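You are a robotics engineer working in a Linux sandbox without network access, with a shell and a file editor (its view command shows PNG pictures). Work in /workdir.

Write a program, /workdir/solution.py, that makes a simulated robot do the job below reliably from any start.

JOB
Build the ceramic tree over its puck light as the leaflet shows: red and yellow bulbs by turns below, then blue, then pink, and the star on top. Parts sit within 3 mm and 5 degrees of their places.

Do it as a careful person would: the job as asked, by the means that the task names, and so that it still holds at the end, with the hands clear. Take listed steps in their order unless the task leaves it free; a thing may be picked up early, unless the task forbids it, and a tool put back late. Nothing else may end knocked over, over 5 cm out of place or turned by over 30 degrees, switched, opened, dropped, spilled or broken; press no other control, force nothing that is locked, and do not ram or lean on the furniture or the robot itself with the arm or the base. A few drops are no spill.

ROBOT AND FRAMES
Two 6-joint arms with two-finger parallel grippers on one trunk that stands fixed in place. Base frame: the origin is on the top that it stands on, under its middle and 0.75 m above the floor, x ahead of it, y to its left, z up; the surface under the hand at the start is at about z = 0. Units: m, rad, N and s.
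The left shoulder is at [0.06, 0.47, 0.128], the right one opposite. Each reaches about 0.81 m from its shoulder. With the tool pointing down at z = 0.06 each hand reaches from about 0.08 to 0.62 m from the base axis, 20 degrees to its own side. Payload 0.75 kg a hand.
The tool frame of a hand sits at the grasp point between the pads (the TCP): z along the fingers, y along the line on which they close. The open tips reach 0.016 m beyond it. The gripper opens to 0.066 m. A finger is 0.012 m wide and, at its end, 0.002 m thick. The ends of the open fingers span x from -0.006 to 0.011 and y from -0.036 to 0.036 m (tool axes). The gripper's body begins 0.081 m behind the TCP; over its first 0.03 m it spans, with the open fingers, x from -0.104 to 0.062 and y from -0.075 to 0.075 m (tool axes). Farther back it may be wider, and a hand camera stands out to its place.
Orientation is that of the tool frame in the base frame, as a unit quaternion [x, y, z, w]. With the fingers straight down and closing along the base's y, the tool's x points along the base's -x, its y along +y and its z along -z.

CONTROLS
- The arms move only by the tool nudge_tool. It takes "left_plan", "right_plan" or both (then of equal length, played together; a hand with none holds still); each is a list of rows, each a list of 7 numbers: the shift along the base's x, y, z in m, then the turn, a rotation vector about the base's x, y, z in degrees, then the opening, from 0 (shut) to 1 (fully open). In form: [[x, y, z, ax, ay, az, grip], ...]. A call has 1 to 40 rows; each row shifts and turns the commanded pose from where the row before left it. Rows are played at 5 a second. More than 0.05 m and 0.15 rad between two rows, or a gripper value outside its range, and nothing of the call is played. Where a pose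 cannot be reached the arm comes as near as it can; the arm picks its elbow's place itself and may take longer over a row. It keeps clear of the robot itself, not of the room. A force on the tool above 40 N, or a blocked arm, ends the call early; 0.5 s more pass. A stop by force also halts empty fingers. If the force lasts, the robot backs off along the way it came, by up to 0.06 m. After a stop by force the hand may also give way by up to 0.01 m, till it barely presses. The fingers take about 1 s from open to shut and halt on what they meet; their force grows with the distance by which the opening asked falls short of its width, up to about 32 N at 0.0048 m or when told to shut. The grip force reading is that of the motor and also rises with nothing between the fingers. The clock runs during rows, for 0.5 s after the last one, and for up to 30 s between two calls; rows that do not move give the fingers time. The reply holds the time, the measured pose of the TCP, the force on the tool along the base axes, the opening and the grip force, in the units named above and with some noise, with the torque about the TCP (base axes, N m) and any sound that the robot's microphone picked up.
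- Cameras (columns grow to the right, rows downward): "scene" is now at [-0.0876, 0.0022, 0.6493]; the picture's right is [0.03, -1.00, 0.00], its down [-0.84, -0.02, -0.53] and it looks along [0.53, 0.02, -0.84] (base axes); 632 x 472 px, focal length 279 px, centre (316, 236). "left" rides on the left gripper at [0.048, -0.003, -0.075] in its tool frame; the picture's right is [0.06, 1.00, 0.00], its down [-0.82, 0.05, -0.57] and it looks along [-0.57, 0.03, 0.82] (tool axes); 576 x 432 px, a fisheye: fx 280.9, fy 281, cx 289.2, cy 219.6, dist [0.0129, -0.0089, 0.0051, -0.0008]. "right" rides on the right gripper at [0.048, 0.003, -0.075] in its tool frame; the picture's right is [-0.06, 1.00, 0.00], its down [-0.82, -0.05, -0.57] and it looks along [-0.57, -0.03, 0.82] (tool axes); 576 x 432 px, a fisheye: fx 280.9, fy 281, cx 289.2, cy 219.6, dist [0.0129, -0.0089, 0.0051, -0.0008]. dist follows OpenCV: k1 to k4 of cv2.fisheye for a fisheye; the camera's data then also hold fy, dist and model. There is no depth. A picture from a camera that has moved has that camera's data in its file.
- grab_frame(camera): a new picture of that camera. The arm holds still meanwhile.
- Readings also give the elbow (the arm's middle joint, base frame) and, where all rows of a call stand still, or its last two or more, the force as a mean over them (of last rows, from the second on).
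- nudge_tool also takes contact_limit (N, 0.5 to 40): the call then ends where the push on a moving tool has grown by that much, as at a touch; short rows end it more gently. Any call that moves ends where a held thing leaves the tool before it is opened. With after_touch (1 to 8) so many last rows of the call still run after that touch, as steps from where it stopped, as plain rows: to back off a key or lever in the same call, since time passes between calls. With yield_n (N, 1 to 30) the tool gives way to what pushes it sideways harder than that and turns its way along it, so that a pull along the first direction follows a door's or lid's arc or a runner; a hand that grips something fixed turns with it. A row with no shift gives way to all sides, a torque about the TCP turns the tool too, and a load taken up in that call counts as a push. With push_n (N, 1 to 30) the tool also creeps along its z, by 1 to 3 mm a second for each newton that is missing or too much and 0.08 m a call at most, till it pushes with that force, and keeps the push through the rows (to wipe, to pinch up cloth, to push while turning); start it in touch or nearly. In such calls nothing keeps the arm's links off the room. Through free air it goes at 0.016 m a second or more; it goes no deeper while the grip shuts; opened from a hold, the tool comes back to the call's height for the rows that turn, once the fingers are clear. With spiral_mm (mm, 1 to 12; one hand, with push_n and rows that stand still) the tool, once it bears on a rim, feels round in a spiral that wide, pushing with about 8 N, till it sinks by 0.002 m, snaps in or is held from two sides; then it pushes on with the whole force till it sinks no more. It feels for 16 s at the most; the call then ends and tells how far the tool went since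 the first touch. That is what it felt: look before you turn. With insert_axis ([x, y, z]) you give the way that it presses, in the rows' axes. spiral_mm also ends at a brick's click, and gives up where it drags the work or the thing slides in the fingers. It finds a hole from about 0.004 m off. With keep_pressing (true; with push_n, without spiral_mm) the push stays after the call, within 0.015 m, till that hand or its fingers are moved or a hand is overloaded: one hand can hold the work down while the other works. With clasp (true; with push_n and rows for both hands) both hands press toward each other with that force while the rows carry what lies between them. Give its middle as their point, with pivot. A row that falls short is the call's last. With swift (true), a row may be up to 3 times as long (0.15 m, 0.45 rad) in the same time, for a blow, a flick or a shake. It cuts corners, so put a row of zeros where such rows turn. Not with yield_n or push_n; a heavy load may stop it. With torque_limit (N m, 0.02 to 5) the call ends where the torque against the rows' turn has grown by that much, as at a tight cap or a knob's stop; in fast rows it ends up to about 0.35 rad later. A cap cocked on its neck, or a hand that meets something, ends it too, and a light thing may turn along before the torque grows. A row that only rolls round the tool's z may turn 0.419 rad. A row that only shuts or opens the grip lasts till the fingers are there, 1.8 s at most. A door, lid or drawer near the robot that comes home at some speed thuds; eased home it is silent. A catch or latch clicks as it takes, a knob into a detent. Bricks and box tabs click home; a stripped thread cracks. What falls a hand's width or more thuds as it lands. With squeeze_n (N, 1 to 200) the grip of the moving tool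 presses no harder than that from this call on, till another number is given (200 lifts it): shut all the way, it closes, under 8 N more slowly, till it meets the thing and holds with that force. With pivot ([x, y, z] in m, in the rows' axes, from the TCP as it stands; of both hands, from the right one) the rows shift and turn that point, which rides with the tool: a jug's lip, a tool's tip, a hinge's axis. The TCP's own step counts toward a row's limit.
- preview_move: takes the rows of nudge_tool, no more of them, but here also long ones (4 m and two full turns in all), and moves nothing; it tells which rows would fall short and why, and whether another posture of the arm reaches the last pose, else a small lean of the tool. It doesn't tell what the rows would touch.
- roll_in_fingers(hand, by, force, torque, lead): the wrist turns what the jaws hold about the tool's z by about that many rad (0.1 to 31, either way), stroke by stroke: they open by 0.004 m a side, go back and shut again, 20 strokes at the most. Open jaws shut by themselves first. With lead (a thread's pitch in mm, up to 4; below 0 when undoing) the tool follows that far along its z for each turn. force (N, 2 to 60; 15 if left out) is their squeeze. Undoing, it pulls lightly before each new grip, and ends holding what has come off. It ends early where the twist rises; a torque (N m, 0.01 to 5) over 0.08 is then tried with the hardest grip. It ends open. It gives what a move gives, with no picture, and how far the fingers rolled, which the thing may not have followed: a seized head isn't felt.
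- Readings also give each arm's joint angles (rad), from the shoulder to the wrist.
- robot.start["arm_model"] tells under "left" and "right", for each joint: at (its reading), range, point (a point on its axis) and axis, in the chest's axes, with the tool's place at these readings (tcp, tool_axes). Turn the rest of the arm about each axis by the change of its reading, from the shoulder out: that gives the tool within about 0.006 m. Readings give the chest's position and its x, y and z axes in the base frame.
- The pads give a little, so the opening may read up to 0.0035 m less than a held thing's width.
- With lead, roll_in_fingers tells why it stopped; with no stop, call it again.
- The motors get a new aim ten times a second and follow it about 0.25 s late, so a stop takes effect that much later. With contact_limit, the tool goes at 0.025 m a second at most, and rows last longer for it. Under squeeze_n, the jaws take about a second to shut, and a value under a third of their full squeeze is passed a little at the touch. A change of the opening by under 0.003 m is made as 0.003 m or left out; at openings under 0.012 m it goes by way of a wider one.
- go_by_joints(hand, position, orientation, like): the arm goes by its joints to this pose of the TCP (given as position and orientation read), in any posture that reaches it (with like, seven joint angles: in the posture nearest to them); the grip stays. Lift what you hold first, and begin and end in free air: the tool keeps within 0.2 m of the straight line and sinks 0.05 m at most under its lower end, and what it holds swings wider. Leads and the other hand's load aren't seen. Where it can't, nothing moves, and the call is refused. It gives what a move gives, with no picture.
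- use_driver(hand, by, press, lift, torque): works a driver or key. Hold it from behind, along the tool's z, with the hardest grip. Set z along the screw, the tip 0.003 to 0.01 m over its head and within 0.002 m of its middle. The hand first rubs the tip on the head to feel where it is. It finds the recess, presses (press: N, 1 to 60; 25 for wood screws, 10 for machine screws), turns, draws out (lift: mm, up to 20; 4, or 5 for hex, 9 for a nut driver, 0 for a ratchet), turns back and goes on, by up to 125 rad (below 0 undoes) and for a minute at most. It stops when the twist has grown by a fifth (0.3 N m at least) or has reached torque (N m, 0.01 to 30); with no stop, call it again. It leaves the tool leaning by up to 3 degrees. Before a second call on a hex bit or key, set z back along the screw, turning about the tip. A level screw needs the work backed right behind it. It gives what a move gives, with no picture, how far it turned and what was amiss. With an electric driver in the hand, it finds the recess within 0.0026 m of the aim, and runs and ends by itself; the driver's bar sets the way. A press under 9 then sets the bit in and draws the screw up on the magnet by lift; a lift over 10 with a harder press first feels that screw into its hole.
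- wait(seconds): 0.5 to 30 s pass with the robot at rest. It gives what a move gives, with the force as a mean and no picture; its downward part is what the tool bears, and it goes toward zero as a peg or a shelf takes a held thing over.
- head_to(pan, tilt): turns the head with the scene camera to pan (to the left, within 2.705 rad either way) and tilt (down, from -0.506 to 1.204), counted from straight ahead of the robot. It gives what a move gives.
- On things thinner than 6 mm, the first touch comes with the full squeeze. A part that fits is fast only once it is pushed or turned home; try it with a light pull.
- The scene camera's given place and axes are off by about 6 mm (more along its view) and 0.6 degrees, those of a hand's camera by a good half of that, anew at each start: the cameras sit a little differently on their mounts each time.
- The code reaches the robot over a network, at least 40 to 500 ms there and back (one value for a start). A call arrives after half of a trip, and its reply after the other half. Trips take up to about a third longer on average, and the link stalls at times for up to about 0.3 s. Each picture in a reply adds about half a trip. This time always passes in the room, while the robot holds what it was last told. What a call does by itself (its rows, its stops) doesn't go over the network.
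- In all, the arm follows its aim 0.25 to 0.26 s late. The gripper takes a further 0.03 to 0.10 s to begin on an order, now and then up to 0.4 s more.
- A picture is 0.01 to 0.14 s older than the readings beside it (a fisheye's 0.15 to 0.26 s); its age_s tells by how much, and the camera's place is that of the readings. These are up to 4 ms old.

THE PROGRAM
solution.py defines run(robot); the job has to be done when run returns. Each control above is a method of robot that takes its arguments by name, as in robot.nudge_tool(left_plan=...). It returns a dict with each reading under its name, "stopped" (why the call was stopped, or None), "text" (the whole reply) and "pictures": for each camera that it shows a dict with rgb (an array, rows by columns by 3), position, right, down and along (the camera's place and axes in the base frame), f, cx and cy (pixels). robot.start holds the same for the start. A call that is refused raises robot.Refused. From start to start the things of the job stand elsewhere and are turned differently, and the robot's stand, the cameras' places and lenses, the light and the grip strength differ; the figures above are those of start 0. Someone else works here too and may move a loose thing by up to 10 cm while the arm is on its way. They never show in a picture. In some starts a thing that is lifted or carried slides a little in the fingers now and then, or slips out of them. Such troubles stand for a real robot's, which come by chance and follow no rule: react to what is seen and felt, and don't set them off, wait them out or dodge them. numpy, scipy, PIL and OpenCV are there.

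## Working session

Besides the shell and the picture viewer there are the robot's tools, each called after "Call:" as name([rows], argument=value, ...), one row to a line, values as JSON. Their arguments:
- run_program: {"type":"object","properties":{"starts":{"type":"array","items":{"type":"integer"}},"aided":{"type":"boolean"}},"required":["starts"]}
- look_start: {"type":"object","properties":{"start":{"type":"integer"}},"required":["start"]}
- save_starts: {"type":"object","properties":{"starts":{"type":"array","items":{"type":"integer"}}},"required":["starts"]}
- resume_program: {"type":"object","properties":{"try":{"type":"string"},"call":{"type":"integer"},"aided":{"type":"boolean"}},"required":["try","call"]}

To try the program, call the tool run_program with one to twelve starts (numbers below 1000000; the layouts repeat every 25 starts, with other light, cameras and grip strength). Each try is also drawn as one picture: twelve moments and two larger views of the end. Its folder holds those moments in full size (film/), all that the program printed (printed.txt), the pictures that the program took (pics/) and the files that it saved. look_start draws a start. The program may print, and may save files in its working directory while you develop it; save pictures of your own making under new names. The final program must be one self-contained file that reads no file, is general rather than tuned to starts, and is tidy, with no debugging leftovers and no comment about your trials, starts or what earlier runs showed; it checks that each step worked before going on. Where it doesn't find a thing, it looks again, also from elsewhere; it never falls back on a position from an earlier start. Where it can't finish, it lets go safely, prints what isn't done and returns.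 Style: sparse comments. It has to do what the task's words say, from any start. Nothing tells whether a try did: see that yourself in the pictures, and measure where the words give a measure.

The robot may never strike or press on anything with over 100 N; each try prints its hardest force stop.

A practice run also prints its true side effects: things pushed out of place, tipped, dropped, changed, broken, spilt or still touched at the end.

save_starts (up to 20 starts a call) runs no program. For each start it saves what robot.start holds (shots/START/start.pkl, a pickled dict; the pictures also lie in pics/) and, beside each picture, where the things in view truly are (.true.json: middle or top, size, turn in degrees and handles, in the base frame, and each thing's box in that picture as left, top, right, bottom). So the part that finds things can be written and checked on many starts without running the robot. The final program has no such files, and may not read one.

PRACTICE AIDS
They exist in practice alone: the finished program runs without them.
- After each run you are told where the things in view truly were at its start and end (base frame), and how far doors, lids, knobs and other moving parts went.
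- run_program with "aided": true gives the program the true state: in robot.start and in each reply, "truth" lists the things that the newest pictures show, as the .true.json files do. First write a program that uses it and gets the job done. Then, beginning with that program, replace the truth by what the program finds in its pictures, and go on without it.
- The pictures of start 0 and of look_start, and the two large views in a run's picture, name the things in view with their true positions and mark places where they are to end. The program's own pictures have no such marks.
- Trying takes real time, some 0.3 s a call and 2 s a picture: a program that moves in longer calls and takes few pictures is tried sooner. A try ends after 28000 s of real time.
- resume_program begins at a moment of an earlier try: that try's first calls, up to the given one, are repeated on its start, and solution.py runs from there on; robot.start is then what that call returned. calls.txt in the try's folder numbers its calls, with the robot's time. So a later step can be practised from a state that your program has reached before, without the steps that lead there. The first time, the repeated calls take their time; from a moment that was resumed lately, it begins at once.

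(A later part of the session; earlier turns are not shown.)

```bash
cd /workdir && cat src/b_calib.py && cat src/c_arm.py
```

```text
# ---------------------------------------------------------------- calibration

# Straight edges of a fingertip in the tool frame, y counted from half the opening.
FINGER_EDGES = np.array([[[14.85, 15.99, -16.3], [9.49, 3.96, 10.9]],
                         [[4.08, -0.02, 16.0], [-0.02, -0.03, 16.0]],
                         [[-2.25, 0.20, 13.6], [-12.28, 2.98, -14.0]]]) * MM


def locate_camera(picture, nominal, opening):
    """The hand camera's true place in the tool frame, as a change of the nominal one."""
    view = View(picture)
    grey = np.minimum(view.rgb.mean(2, dtype=np.float32), 200)
    points, along = [], []
    for side in (1, -1):
        for (a, b), n in zip((FINGER_EDGES + [0, opening / 2, 0]) * [1, side, 1], (14, 6, 14)):
            points.append(np.linspace(a, b, n))
            along.append(np.tile(side * (b - a), (n, 1)))
    points, along = np.vstack(points), np.vstack(along)

    def outline(x):
        T = nudged(nominal, x)
        uv = view.project(points, T)
        d = unit(view.project(points + along * MM, T) - uv)
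        return uv, np.c_[-d[:, 1], d[:, 0]]

    sight = unit(TIP * UP - nominal[:3, 3])
    shifts = np.mgrid[-39:40:3, -39:40:3].reshape(2, -1).T
    dark, best = np.minimum(grey, 130), (-np.inf, None)
    for nearer in np.arange(-14, 15, 2) * MM:
        uv, normals = outline(np.r_[sight * nearer, 0, 0, 0])
        uv = uv + shifts[:, None]
        score = (sample(dark, uv + 3 * normals) - sample(dark, uv - 3 * normals)).mean(1)
        if score.max() > best[0]:
            aside = nominal[:3, :2] @ (shifts[score.argmax()] / view.focal) * (0.1 - nearer)
            best = score.max(), np.r_[sight * nearer - aside, 0, 0, 0]
    x, H, share = fit_outline(grey, outline, best[1], [6 * MM] * 3 + [0.25 * DEG] * 3, (8, 5, 3, 3), 15)
    return (x, H) if share > 0.7 else None


class Body:
    """A thing with holes; its pose is estimated together with the calibration."""

    def __init__(self, calibration, T, sigma):
        self.calibration, self.origin = calibration, T
        self.index = calibration.extend(sigma)

    @property
    def T(self):
        return nudged(self.origin, self.calibration.x[self.index])


class Calibration:
    """Least squares over every sighting: joint offsets, camera mounts and the poses of bodies."""
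    JOINT_SIGMA = np.array([1.2, 0.6, 0.8, 3.0, 2.5, 1.2]) * DEG
    MOUNT_SIGMA = np.array([4 * MM] * 3 + [0.25 * DEG] * 3)
    POSE_NOISE = np.array([0.25 * MM] * 3 + [0.07 * DEG] * 3)
    PIXEL_NOISE = 0.25

    def __init__(self):
        self.x, self.sigma = np.zeros(0), np.zeros(0)
        self.priors, self.sightings = [], []
        self.covariance = np.zeros((0, 0))

    def extend(self, sigma):
        n = len(self.x)
        self.x, self.sigma = np.r_[self.x, np.zeros(len(sigma))], np.r_[self.sigma, sigma]
        grown = np.diag(self.sigma ** 2)
        grown[:n, :n] = self.covariance
        self.covariance = grown
        return np.arange(n, len(self.x))

    def _linearise(self, s):
        arm, view, x = s['arm'], s['view'], self.x
        tool, J, _ = arm.chain.solve(s['q'] + x[arm.index[:6]])
        camera = tool @ nudged(arm.nominal_mount, x[arm.index[6:]])
        X = np.vstack([apply(body.T, points) for body, points in s['parts']])
        uv = view.project(X, camera)
        by_point = derivative(lambda d: view.project(X + d, camera), np.zeros(3), uv)

        def by_motion(about, rows=slice(None)):
            turn = np.cross((X[rows] - about)[:, None], by_point[rows])
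            return np.concatenate([by_point[rows], turn], -1).reshape(-1, 6)

        by_camera = -by_motion(camera[:3, 3])
        blocks = [-by_motion(tool[:3, 3]) @ J, by_camera @ np.kron(np.eye(2), tool[:3, :3])]
        first = 0
        for body, points in s['parts']:
            block = np.zeros((uv.size, 6))
            block[2 * first:2 * (first + len(points))] = by_motion(body.T[:3, 3], slice(first, first + len(points)))
            blocks.append(block)
            first += len(points)
        noise = (by_camera * self.POSE_NOISE ** 2) @ by_camera.T + self.PIXEL_NOISE ** 2 * np.eye(uv.size)
        whiten = np.linalg.inv(np.linalg.cholesky(noise))
        s['index'] = np.concatenate([arm.index] + [body.index for body, _ in s['parts']])
        s['J'], s['r'] = whiten @ np.hstack(blocks), whiten @ (s['uv'] - uv).ravel()
        s['at'] = x[s['index']].copy()

    def _solve(self):
        for _ in range(8):
            H = np.diag(self.sigma ** -2)
            b, cost = -H @ self.x, np.sum((self.x / self.sigma) ** 2)
            for index, mean, information in self.priors:
                H[np.ix_(index, index)] += information
                b[index] += information @ (mean - self.x[index])
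            for s in self.sightings:
                if 'at' not in s or np.abs(self.x[s['index']] - s['at']).max() > 0.002:
                    self._linearise(s)
                r = s['r'] - s['J'] @ (self.x[s['index']] - s['at'])
                H[np.ix_(s['index'], s['index'])] += s['J'].T @ s['J']
                b[s['index']] += s['J'].T @ r
                cost += r @ r
            self.covariance = np.linalg.inv(H)
            step = self.covariance @ b
            self.x = self.x + step
            if np.abs(step).max() < 0.001:
                break
        return cost - b @ step

    def add_prior(self, index, mean, information):
        self.priors.append((index, mean, information))
        self._solve()

    def add(self, arm, view, parts, uv):
        """Takes in the holes seen in a picture, unless they contradict what is known."""
        before, x, covariance = self._solve(), self.x.copy(), self.covariance
        lens = View.__new__(View)
        lens.focal, lens.centre, lens.dist = view.focal, view.centre, view.dist
        self.sightings.append(dict(arm=arm, view=lens, q=view.q, parts=parts, uv=uv))
        self.misfit = self._solve() - before
        if self.misfit < 40 + 4 * uv.size:
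            return True
        self.sightings.pop()
        self.x, self.covariance = x, covariance
        return False


# ---------------------------------------------------------------- arm

class Arm:
    """One arm, moved in true poses. It leads each joint by the lag that friction causes."""
    LAG = np.array([2.5, 18.0, 4.5, 3.0, 3.5, 2.5]) * MM
    LAG_SIGMA = np.array([0.7, 3.0, 1.0, 1.0, 1.0, 0.7]) * MM
    SCATTER = np.array([1.5, 2.0, 2.0, 2.5, 2.5, 2.5]) * MM

    def __init__(self, robot, side, calibration):
        self.robot, self.side, self.calibration = robot, side, calibration
        start = robot.start
        self.chain = Chain(start['arm_model'][side], np.array(start['chest position'], float))
        self.index = calibration.extend(np.r_[Calibration.JOINT_SIGMA, Calibration.MOUNT_SIGMA])
        self.read(start)
        self.nominal_mount = inv(self.chain.pose(self.q)) @ View(start['pictures'][side]).T
        self.opening = self.width
        self.friction = np.c_[np.zeros(6), self.LAG]
        self.doubt = np.zeros((6, 2, 2))
        self.doubt[:, 1, 1] = self.LAG_SIGMA ** 2
        self.restart()

    def read(self, reply):
        q = np.array(reply[self.side + '_joint angles'])[Chain.JOINTS]
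        T, J, _ = self.chain.solve(q)
        miss = np.array(reply[self.side + '_position']) - T[:3, 3]
        self.q = q + J[:3].T @ np.linalg.solve(J[:3] @ J[:3].T + 0.03 * np.eye(3), miss)
        self.width = reply[self.side + '_gripper_width']
        self.force = np.array(reply[self.side + '_wrist_force'])
        self.reply = reply

    def restart(self):
        """After a stop the robot's aim is only known to lie near the reading."""
        self.aim = self.q.copy()
        self.friction[:, 0] = 0
        self.doubt[:, 0, :] = self.doubt[:, :, 0] = 0
        self.doubt[:, 0, 0] = 0.01 ** 2

    @property
    def offsets(self):
        return self.calibration.x[self.index[:6]]

    @property
    def mount(self):
        return nudged(self.nominal_mount, self.calibration.x[self.index[6:]])

    @property
    def T(self):
        return self.chain.pose(self.q + self.offsets)

    @property
    def place(self):
        return self.T[:3, 3]

    def azimuth(self, p):
        return np.arctan2(*(p - self.chain.shoulder)[1::-1])

    def joints_for(self, T, margin=0.06):
        """Joint readings for a true pose, in the elbow-up posture, or None."""
        reach = T[:3, 3] - 0.2 * T[:3, 2] - self.chain.shoulder
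        span = norm(reach)
        if not 0.09 < span < 0.595:
            return None
        chain, azimuth = self.chain, np.arctan2(reach[1], reach[0])
        turn = np.sign(chain.axes[0, 2])
        bend = np.arccos(span / 0.606)
        shoulder = np.pi / 2 - np.arctan2(reach[2], norm(reach[:2])) - bend - 0.2
        q = np.array([turn * azimuth, shoulder, 2 * bend - 0.05, 0, np.pi - shoulder - 2 * bend, 0])
        now = chain.pose(q)
        q[5] = wrap(turn * np.arctan2(T[:3, 0] @ now[:3, 1], T[:3, 0] @ now[:3, 0]))
        q = chain.joints(T, q)
        if q is None:
            return None
        q[5] = wrap(q[5])
        q = q - self.offsets
        return q if chain.margin(q) > margin and abs(q[3]) < 1.3 and q[4] > 0.25 else None

    def path(self, poses, stride=0.032, start=None):
        """Joint readings along straight lines through true poses."""
        q = self.q if start is None else start
        path = []
        for T in poses:
            goal = self.joints_for(T, 0.02)
            if goal is None:
                raise Trouble('a pose is out of reach of the %s arm' % self.side)
            a, b = q + self.offsets, goal + self.offsets
            first = self.chain.pose(a)
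            between = [self.chain.pose(a + (b - a) * s) for s in np.linspace(0, 1, 5)]
            turn = sum(norm(difference(A, B)[3:]) for A, B in zip(between, between[1:]))
            n = int(np.ceil(max(norm(T[:3, 3] - first[:3, 3]) / stride, turn / 0.11, 1e-3)))
            for s in np.arange(1, n) / n:
                guess = a + (b - a) * s
                line = frame(first[:3, 3] * (1 - s) + T[:3, 3] * s, self.chain.pose(guess)[:3, :3])
                exact = self.chain.joints(line, guess)
                path.append((guess if exact is None or self.chain.margin(exact) < 0.05 else exact) - self.offsets)
            path.append(goal)
            q = goal
        return path

    def rows(self, aims, opening):
        rows, T = [], self.chain.pose(self.aim)
        for q in aims:
            goal = self.chain.pose(q)
            d = difference(goal, T)
            n = int(np.ceil(max(norm(d[:3]) / 0.049, norm(d[3:]) / 0.148, 1e-3)))
            rows += [[*(d[:3] / n).tolist(), *np.degrees(d[3:] / n).tolist(), float(opening / FULL_OPENING)]] * n
            T = goal
        return rows

    def follow(self, path, opening=None, rest=1, free=True, **options):
        """Plays joint readings. Unless free, the tool may touch and nothing is learnt of the friction."""
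        self.opening = min(self.opening if opening is None else opening, FULL_OPENING)
        before, aims, last = self.q, [], self.q
        way, run = np.zeros(6), np.zeros(6)
        for q in path:
            step = q - last
            moving = np.abs(step) > 3e-4
            run = np.where(moving & (np.sign(step) != way), 0, run) + np.abs(step)
            way = np.where(moving, np.sign(step), way)
            aims.append(q + self.friction[:, 0] + self.friction[:, 1] * way)
            last = q
        rows = self.rows(aims + (aims[-1:] or [self.aim]) * rest, self.opening)
        for i in range(0, len(rows), 40):
            self.read(self.robot.nudge_tool(**{self.side + '_plan': rows[i:i + 40]}, **options))
            if self.reply['stopped']:
                self.restart()
                raise Trouble('the %s arm was stopped: %s' % (self.side, self.reply['stopped']))
        if aims:
            self.aim = aims[-1]
            if free:
                self._learn(way, run, np.abs(last - before).max())

    def _learn(self, way, run, travel):
        """A Kalman filter for each joint: aim - reading = offset + lag * way."""
        error = self.aim - self.q
        for j in range(6):
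            P = self.doubt[j]
            P += np.diag([(0.008 * travel) ** 2 + 1e-7, (0.3 * travel * self.LAG_SIGMA[j]) ** 2])
            if way[j]:
                h = np.array([1.0, way[j]])
                surprise = error[j] - h @ self.friction[j]
                if abs(surprise) > 0.02:
                    P[0, 0] += surprise ** 2
                gain = P @ h / (h @ P @ h + self.SCATTER[j] ** 2 * (1 if run[j] > 0.008 else 2))
                self.friction[j] += gain * surprise
                P -= np.outer(gain, h @ P)

    def move(self, *poses, stride=0.032, **options):
        self.follow(self.path(poses, stride), **options)

    def grip(self, opening, rest=1, **options):
        self.follow([], opening, rest, **options)

    def look(self):
        picture = self.robot.grab_frame(camera=self.side)['pictures'][self.side]
        view = View(picture, self.T @ self.mount)
        view.q, view.arm, view.tool, view.width = self.q, self, self.T, self.width
        return view
```

```bash
cd /workdir && cat truth.py mont.py zoom.py && cat dev/lib0.py && cat dev/ba1.py | head -80 && ls dev v runs && cat solution.py | tail -80
```

```text
import json,pickle
def things(i):
    out={}
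    for c in ('scene','left','right'):
        for t in json.load(open(f'/workdir/shots/{i}/pics/000_{c}.true.json'))['things']:
            out[(t['name'],tuple(t['centre']))]=t
    return sorted(out.values(),key=lambda t:t['name'])
def start(i): return pickle.load(open(f'/workdir/shots/{i}/start.pkl','rb'))
import sys,cv2,numpy as np
# mont.py out cols scale [rot] files...
a=sys.argv; out=a[1]; cols=int(a[2]); s=float(a[3]); fs=a[4:]
rot=fs[0]=='rot'
if rot: fs=fs[1:]
ims=[]
for f in fs:
    im=cv2.imread(f)
    if rot: im=im[::-1,::-1].copy()
    im=cv2.resize(im,(int(576*s),int(432*s)),interpolation=cv2.INTER_CUBIC if s>1 else cv2.INTER_AREA)
    cv2.putText(im,f.split('/')[-1][:-4],(3,14),0,0.5,(0,255,255),1); ims.append(im)
while len(ims)%cols: ims.append(ims[0]*0)
cv2.imwrite(out,np.vstack([np.hstack(ims[i:i+cols]) for i in range(0,len(ims),cols)]))
import sys,cv2
# zoom.py in out x0 y0 x1 y1 scale
a=sys.argv
im=cv2.imread(a[1]); x0,y0,x1,y1=map(int,a[3:7]); s=float(a[7])
cv2.imwrite(a[2],cv2.resize(im[y0:y1,x0:x1],None,fx=s,fy=s,interpolation=cv2.INTER_CUBIC))
import numpy as np, time, pickle
from scipy.spatial.transform import Rotation as Ro
DOWN=np.diag([-1.,1,-1])
def rot(ax,deg): return Ro.from_euler(ax,deg,degrees=True).as_matrix()
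def ori(yaw=0,pitch=0): return rot('z',yaw)@rot('y',-pitch)@DOWN
class Hand:
    def __init__(s,robot,side):
        s.robot,s.side=robot,side; s.r=robot.start; s.p=s.pos(); s.R=s.rot(); s.g=1.0; s.log=[]
    def pos(s): return np.array(s.r[s.side+'_position'])
    def rot(s): return Ro.from_quat(s.r[s.side+'_orientation']).as_matrix()
    def play(s,rows,**kw):
        s.r=s.robot.nudge_tool(**{s.side+'_plan':[list(map(float,r)) for r in rows]},**kw)
        if s.r['stopped']: print('STOPPED',s.r['stopped'])
        return s.r
    def go(s,p,R=None,g=None,step=0.03,hold=2,**kw):
        p=np.array(p,float); R=s.R if R is None else R; g=s.g if g is None else g
        rv=Ro.from_matrix(R@s.R.T).as_rotvec(); d=p-s.p
        n=int(max(1,np.ceil(np.linalg.norm(d)/step),np.ceil(np.linalg.norm(rv)/0.13)))
        rows=[[*(d/n),*np.degrees(rv/n),g]]*n+[[0]*6+[g]]*hold
        for i in range(0,len(rows),40): s.play(rows[i:i+40],**kw)
        s.p,s.R,s.g=p,R,g
        return s.r
    def snap(s,tag='',cam=None):
        r=s.robot.grab_frame(camera=cam or s.side); pic=r['pictures'][cam or s.side]
        s.log.append(dict(tag=tag,pic=pic,r={k:v for k,v in s.r.items() if k not in('pictures','text')},cmd=(s.p.copy(),s.R.copy(),s.g),truth=r.get('truth')))
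        return pic
import sys; sys.path.insert(0,'/workdir/dev')
from cam import *
import pickle
from scipy import ndimage as ni
from scipy.optimize import least_squares
def holes(rgb):
    g=rgb.astype('f4').min(2)
    cl=cv2.morphologyEx(g,cv2.MORPH_CLOSE,cv2.getStructuringElement(cv2.MORPH_ELLIPSE,(21,21)))
    d=cl-g
    out=[]
    lab,n=ni.label((d>70)&(cl>185))
    for i,sl in enumerate(ni.find_objects(lab)):
        m=lab==i+1; a=m.sum()
        if a<6 or a>330: continue
        ring=ni.binary_dilation(m,iterations=4)&~ni.binary_dilation(m,iterations=2)
        if np.percentile(g[ring],10)<150: continue
        mm=ni.binary_dilation(m,iterations=2)
        top=np.median(g[ring]); lo=g[m].min(); w=np.clip((0.7*top+0.3*lo-g)/(0.4*(top-lo)),0,1)*mm
        y,x=ni.center_of_mass(w); out.append((x,y,w.sum()))
    return np.array(out).reshape(-1,3)
if __name__=='__main__':
    L,R=pickle.load(open('/workdir/runs/005_start0/survey.pkl','rb'))
    for j,e in enumerate(L+R[6:]):
        c=Cam(e['pic']); h=holes(c.rgb)
        P=c.onplane(h[:,:2],0.014)
        print(j,[(round(p[0],3),round(p[1],3),int(a)) for p,a in zip(P.tolist(),h[:,2])])
dev:
ba1.py
ba2.py
cal1.py
cal2.py
cal3.py
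cal_small.pkl
cam.py
fing.py
kin.py
lib0.py
obs.pkl

runs:
002_start1
004_start0
005_start0
006_start0
006_start5
007_start1
007_start11
007_start15
007_start22
007_start24
007_start6
008_start0

v:
a.png
b.png
c.png
top0.png
top1.png
top2.png
import numpy as np, time, pickle
from scipy.spatial.transform import Rotation as Ro
DOWN=np.diag([-1.,1,-1])
def rot(ax,deg): return Ro.from_euler(ax,deg,degrees=True).as_matrix()
def ori(yaw=0,pitch=0): return rot('z',yaw)@rot('y',-pitch)@DOWN
class Hand:
    def __init__(s,robot,side):
        s.robot,s.side=robot,side; s.r=robot.start; s.p=s.pos(); s.R=s.rot(); s.g=1.0; s.log=[]
    def pos(s): return np.array(s.r[s.side+'_position'])
    def rot(s): return Ro.from_quat(s.r[s.side+'_orientation']).as_matrix()
    def play(s,rows,**kw):
        s.r=s.robot.nudge_tool(**{s.side+'_plan':[list(map(float,r)) for r in rows]},**kw)
        if s.r['stopped']: print('STOPPED',s.r['stopped'])
        return s.r
    def go(s,p,R=None,g=None,step=0.03,hold=2,**kw):
        p=np.array(p,float); R=s.R if R is None else R; g=s.g if g is None else g
        rv=Ro.from_matrix(R@s.R.T).as_rotvec(); d=p-s.p
        n=int(max(1,np.ceil(np.linalg.norm(d)/step),np.ceil(np.linalg.norm(rv)/0.13)))
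        rows=[[*(d/n),*np.degrees(rv/n),g]]*n+[[0]*6+[g]]*hold
        for i in range(0,len(rows),40): s.play(rows[i:i+40],**kw)
        s.p,s.R,s.g=p,R,g
        return s.r
    def snap(s,tag='',cam=None):
        r=s.robot.grab_frame(camera=cam or s.side); pic=r['pictures'][cam or s.side]
        s.log.append(dict(tag=tag,pic=pic,r={k:v for k,v in s.r.items() if k not in('pictures','text')},cmd=(s.p.copy(),s.R.copy(),s.g),truth=r.get('truth')))
        return pic
import numpy as np
from scipy.spatial.transform import Rotation as Ro
def expm(v): return Ro.from_rotvec(v).as_matrix()
def logm(R): return Ro.from_matrix(R).as_rotvec()
class Chain:
    def __init__(s,start,side):
        m=start['arm_model'][side]; k=[0,1,3,4,5,6]; o=np.array(start['chest position'],float)
        s.q0=np.array(m['at'])[k]; s.lim=np.array(m['range'])[k]; s.pt=np.array(m['point'])[k]+o
        s.ax=np.array(m['axis'])[k]; s.ax/=np.linalg.norm(s.ax,axis=1,keepdims=True)
        s.tcp=np.array(m['tcp'])+o; s.R0=Ro.from_matrix(np.array(m['tool_axes']).T).as_matrix()
    def fk(s,q,full=False):
        E=Ro.from_rotvec(s.ax*(q-s.q0)[:,None]).as_matrix()
        R=np.eye(3); t=np.zeros(3); A=[];P=[]
        for i in range(6):
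            A.append(R@s.ax[i]); P.append(R@s.pt[i]+t)
            t=t+R@(s.pt[i]-E[i]@s.pt[i]); R=R@E[i]
        p=R@s.tcp+t
        if full: return p,R@s.R0,np.array(A),np.array(P)
        return p,R@s.R0
    def jac(s,q):
        p,R,A,P=s.fk(q,True); return p,R,np.vstack([np.cross(A,p-P).T,A.T])
    def ik(s,p,R,q):
        q=q.copy()
        for _ in range(30):
            p1,R1,J=s.jac(q); e=np.r_[p-p1,logm(R@R1.T)]
            if np.abs(e).max()<1e-7: break
            d=np.linalg.solve(J.T@J+1e-7*np.eye(6),J.T@e); q+=d*min(1,0.4/np.abs(d).max())
        return q
def qof(r,side): return np.array(r[side+'_joint angles'])[[0,1,3,4,5,6]]
def run(robot):
    L,R=Hand(robot,'left'),Hand(robot,'right')
    R.go([0.3,-0.3,0.25],ori(0)); L.go([0.3,0.3,0.25],ori(0))
    L.go([0.27,0.12,0.15],ori(-70,45))
    for yaw,g in [(20,1),(110,1),(110,0.3),(200,0.3),(20,0.3),(-70,0.3)]:
        R.go([0.33,-0.08,0.13],ori(yaw),g=g,hold=4); L.snap('grip'); L.log[-1]['other']=dict(R.r)
    R.go([0.33,-0.08,0.13],ori(20),g=0.19,hold=4); R.snap('g')
    R.go([0.35,-0.25,0.2],ori(20),g=1)
    L.go([0.27,0.3,0.2],ori(-40,0))
    R.go([0.42,-0.45,0.16],ori(80,30)); R.snap('side')
    R.go([0.3,-0.3,0.2],ori(20,0))
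    for p,yaw,pitch in [([0.112,-0.365,0.022],0,0),([0.112,-0.365,0.022],64,0),([0.112,-0.365,0.022],154,0),([0.112,-0.365,0.022],-116,0),([0.112,-0.365,0.022],64,-15),([0.112,-0.365,0.022],64,-30),([0.112,-0.365,0.022],-110,15),([0.048,-0.092,0.022],90,0),([0.048,-0.092,0.022],0,0),([0.048,-0.092,0.022],-60,0),([0.048,-0.092,0.022],120,20),([0.084,-0.027,0.035],90,0),([0.084,-0.027,0.035],0,0),([0.084,-0.027,0.035],70,0),([0.084,-0.027,0.035],160,0),([0.084,-0.027,0.035],160,15),([0.3,-0.3,-0.02],0,0),([0.3,-0.3,0.017],40,55),([0.3,-0.3,0.04],40,-35),([0.3,-0.05,0.3],60,0),([0.3,-0.05,0.4],60,0)]:
        o=ori(yaw,pitch); mid=np.array([p[0],p[1],0.2]); a=np.degrees(logm(o@R.R.T))
        r=robot.preview_move(right_plan=[[*(mid-R.p).tolist(),*a.tolist(),1.0],[*(np.array(p)-mid).tolist(),0,0,0,1.0]])
        print(p,yaw,pitch,r['text'][:230])
    pickle.dump((robot.start,L.log,R.log),open('grip.pkl','wb'))
```

View /workdir/start0/pics/000_scene.png

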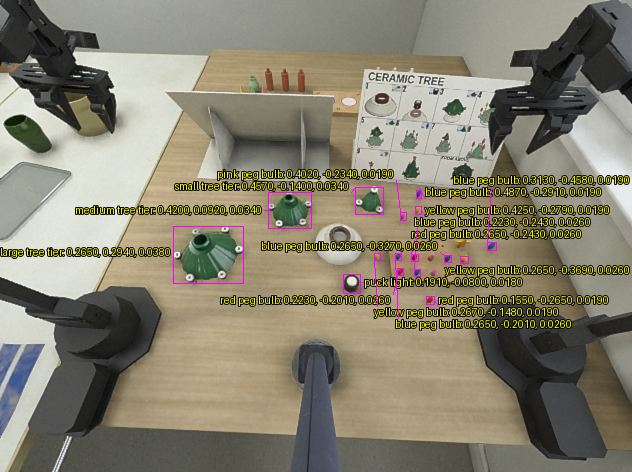

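```bash
cd /workdir && ls runs/005_start0/pics runs/008_start0/pics runs/007_start1/pics | grep -v json | tr '\n' ' '; python3 mont.py v/a.png 4 0.7 $(ls runs/005_start0/pics/*.png | sed -n 4,19p)
```

```text
runs/005_start0/pics: 000_left.png 000_right.png 000_scene.png 002_right.png 005_right.png 007_right.png 010_right.png 012_right.png 015_right.png 019_right.png 021_right.png 024_right.png 026_right.png 029_right.png 031_right.png 034_right.png 036_right.png 039_right.png 041_right.png 044_right.png 046_right.png 050_left.png 053_left.png 055_left.png 058_left.png 060_left.png 063_left.png 065_left.png 068_left.png 070_left.png 072_left.png 075_left.png 078_left.png  runs/007_start1/pics: 000_left.png 000_right.png 000_scene.png 006_left.png 008_left.png 011_left.png 014_left.png 016_left.png 019_left.png 021_left.png 024_left.png 029_left.png 031_left.png 034_left.png 036_left.png 039_left.png 041_left.png 044_left.png 052_right.png 054_right.png 057_right.png 059_right.png 062_right.png 064_right.png 067_right.png 069_right.png 074_right.png 076_right.png 079_right.png 082_right.png 084_right.png 087_right.png 121_right.png 124_right.png 126_right.png  runs/008_start0/pics: 000_left.png 000_right.png 000_scene.png 006_left.png 009_left.png 011_left.png 014_left.png 016_left.png 019_left.png 021_right.png 027_right.png 
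```

View /workdir/v/a.png

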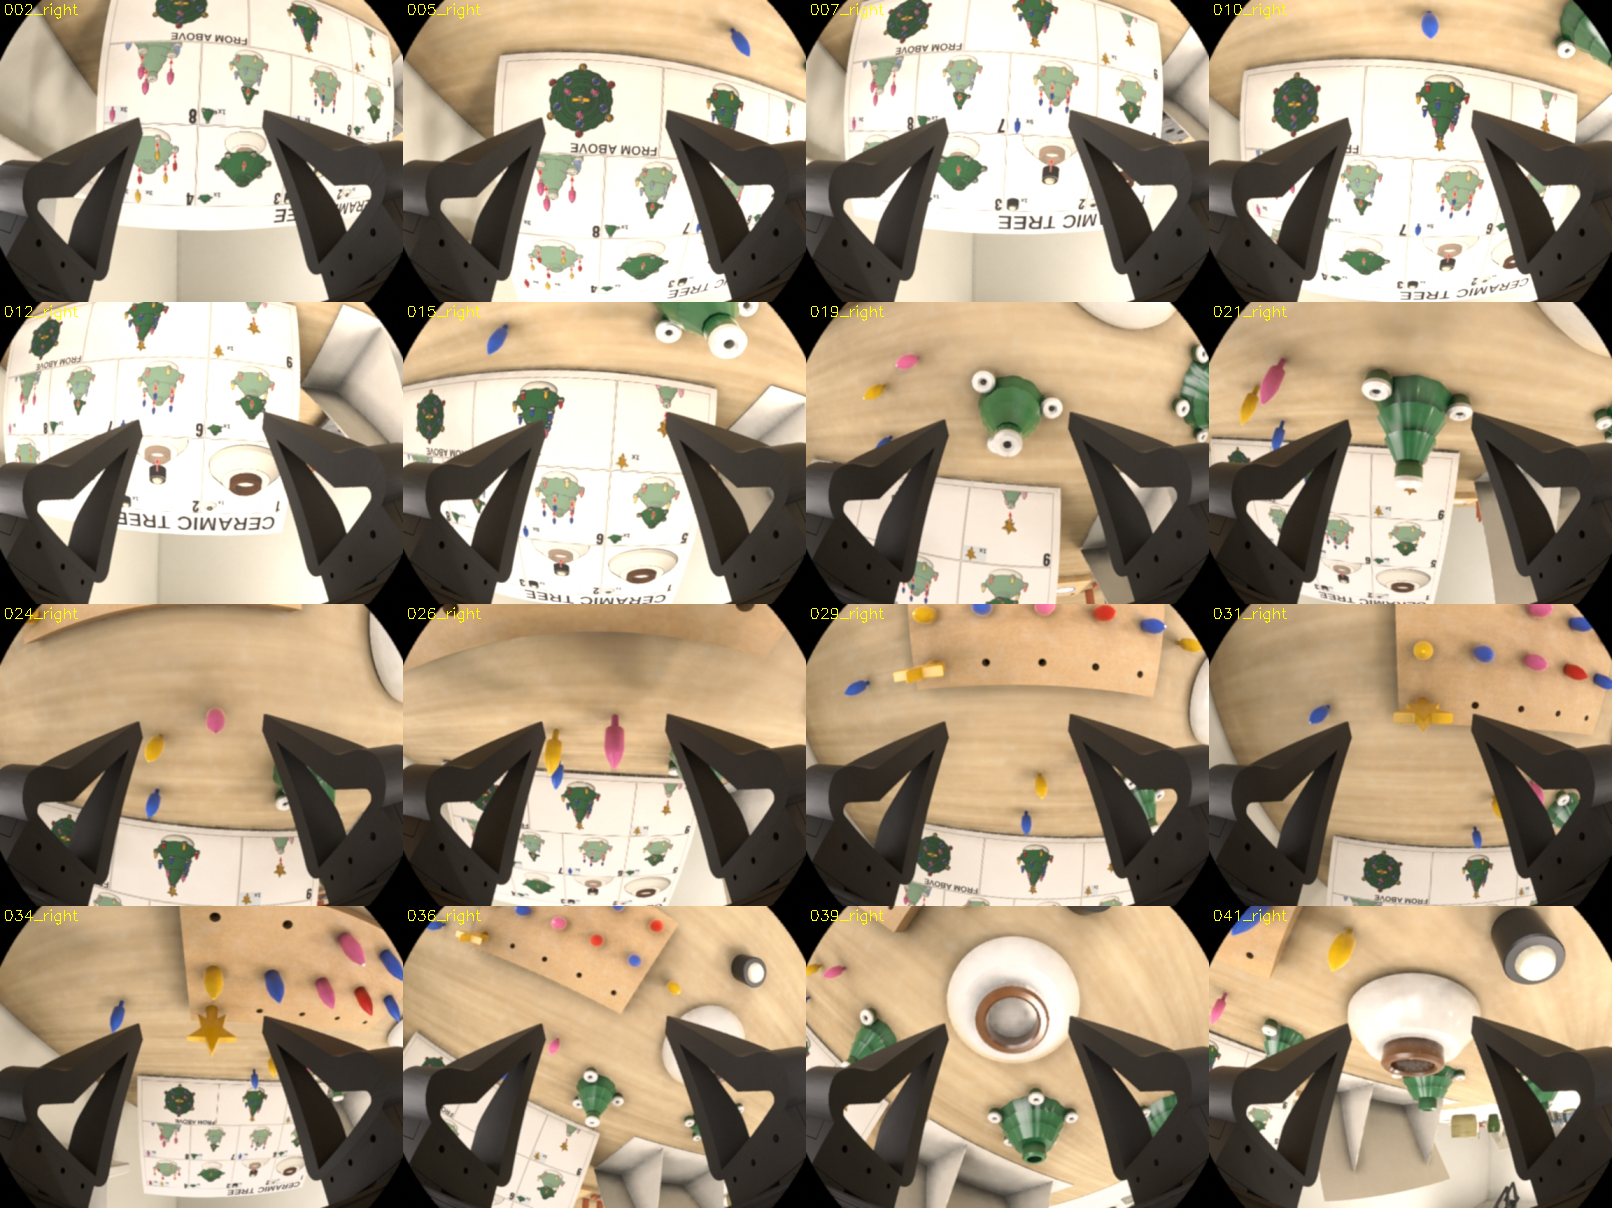

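```bash
cd /workdir && python3 mont.py v/a.png 4 0.7 $(ls runs/005_start0/pics/*.png | sed -n 20,35p) runs/007_start1/pics/124_right.png runs/007_start1/pics/126_right.png
```

```text
(no output)
```

View /workdir/v/a.png

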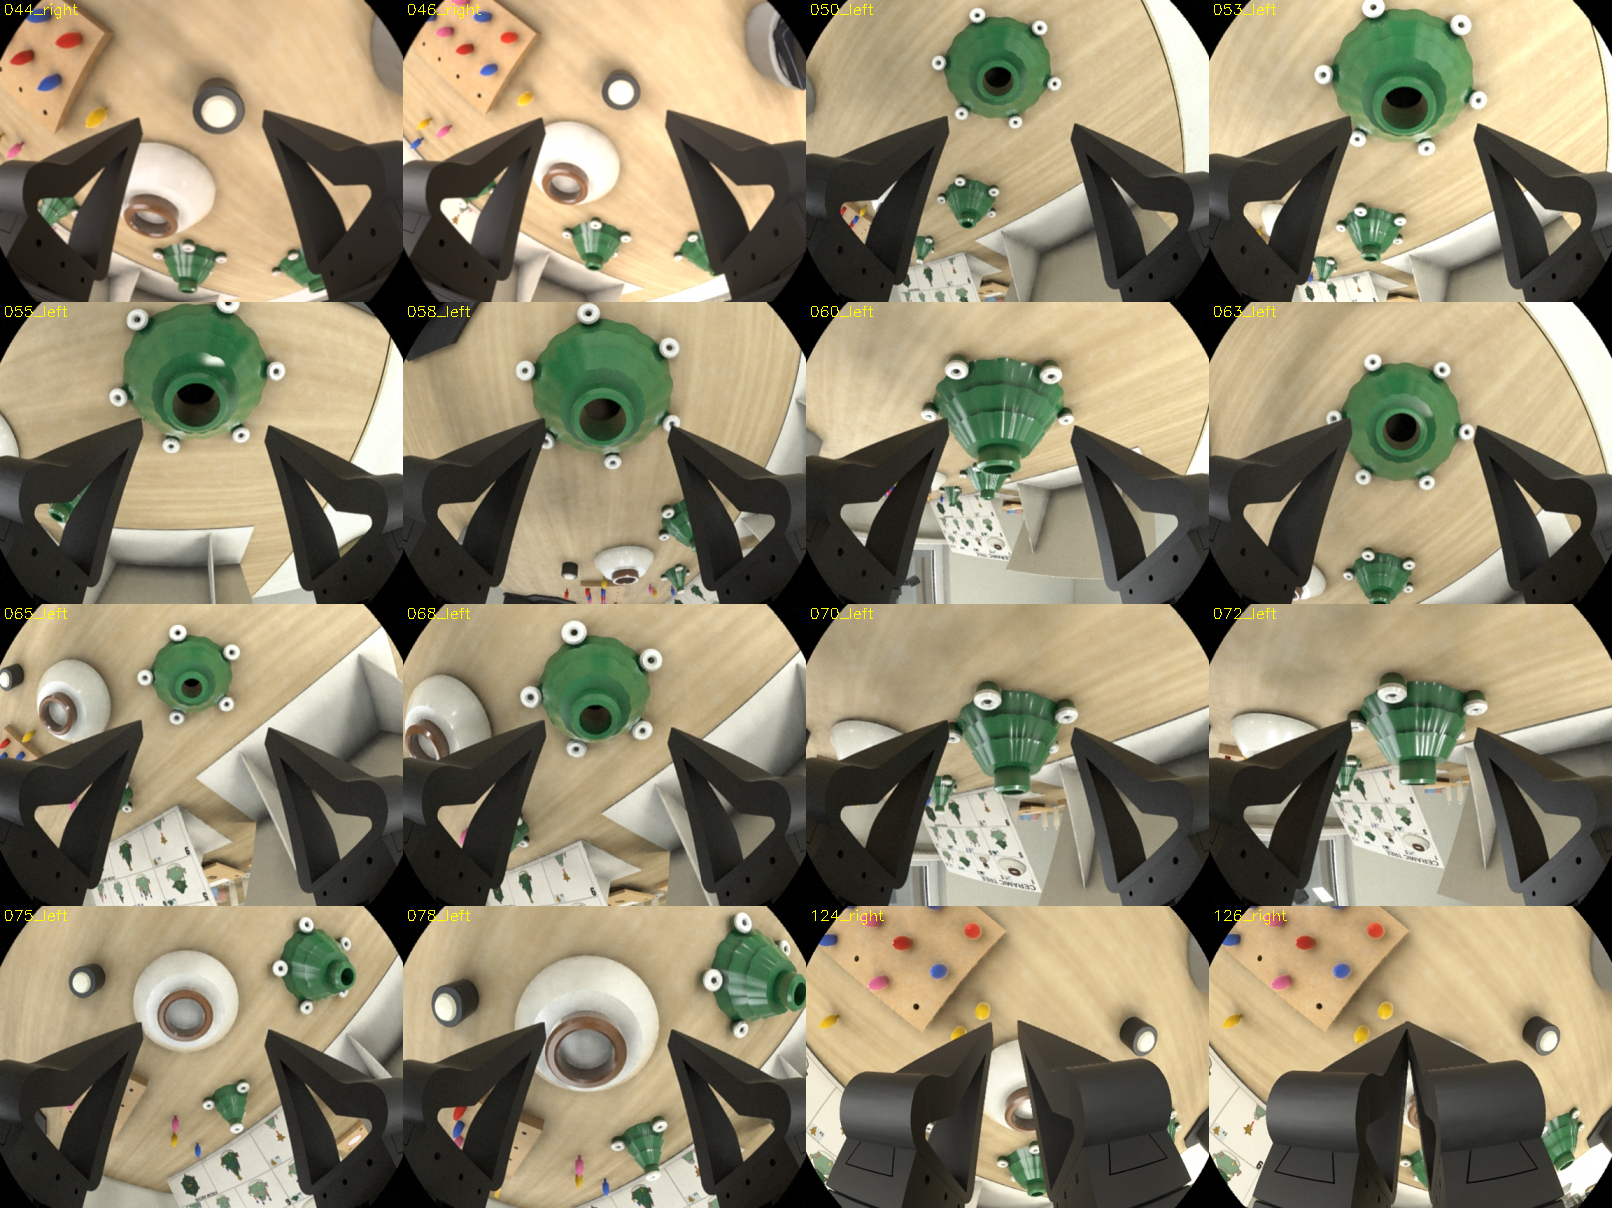

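```bash
cd /workdir && cat > dev/m1.py <<'E'
import cv2,numpy as np,sys
ims=[]
for i in map(int,sys.argv[1:]):
    im=cv2.imread(f'shots/{i}/pics/000_scene.png')[140:400,130:560]
    im=cv2.resize(im,None,fx=1.25,fy=1.25,interpolation=cv2.INTER_CUBIC); cv2.putText(im,str(i),(3,14),0,0.5,(0,255,255),1); ims.append(im)
cv2.imwrite('v/a.png',np.vstack([np.hstack(ims[i:i+3]) for i in range(0,len(ims),3)]))
E
python3 dev/m1.py 3 4 6 7 9 12 13 14 17 20 21 24
```

```text
(no output)
```

View /workdir/v/a.png

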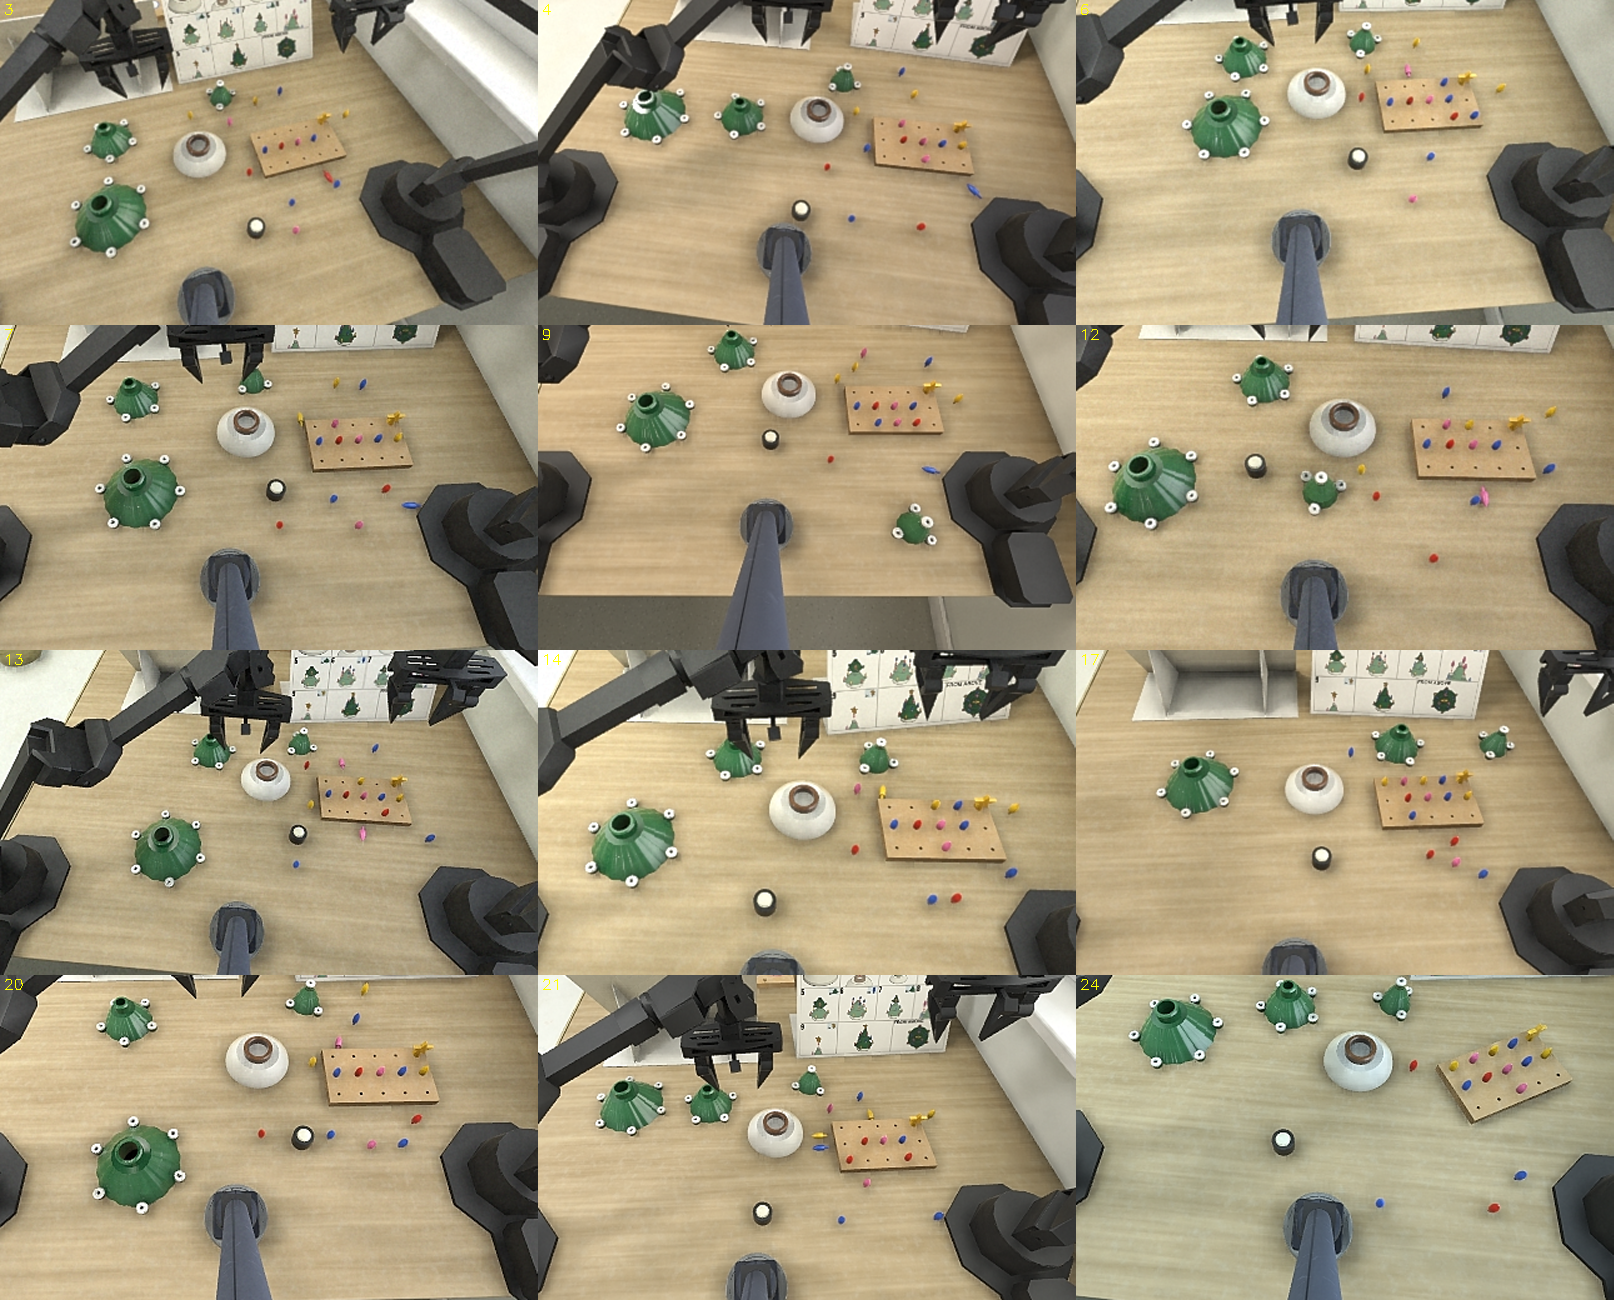

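```bash
cd /workdir && cat > dev/z1.py <<'E'
import cv2,numpy as np
P='runs/005_start0/pics/'
def c(n,x,y,h,s):
    im=cv2.imread(P+n+'.png'); im=cv2.copyMakeBorder(im,100,100,100,100,0); im=im[y+100-h:y+100+h,x+100-h:x+100+h][::-1,::-1]
    return cv2.resize(im,(400,400),interpolation=cv2.INTER_CUBIC)
a=[c('070_left',258,135,35,1),c('068_left',245,42,30,1),c('021_right',238,122,30,1),c('021_right',285,250,40,1),
   c('041_right',290,170,105,1),c('078_left',262,205,75,1),c('044_right',312,150,50,1),c('041_right',455,65,65,1),
   c('026_right',302,198,48,1),c('034_right',305,165,55,1),c('072_left',298,200,105,1),c('060_left',278,170,105,1)]
cv2.imwrite('v/a.png',np.vstack([np.hstack(a[i:i+4]) for i in (0,4,8)]))
E
python3 dev/z1.py
```

```text
(no output)
```

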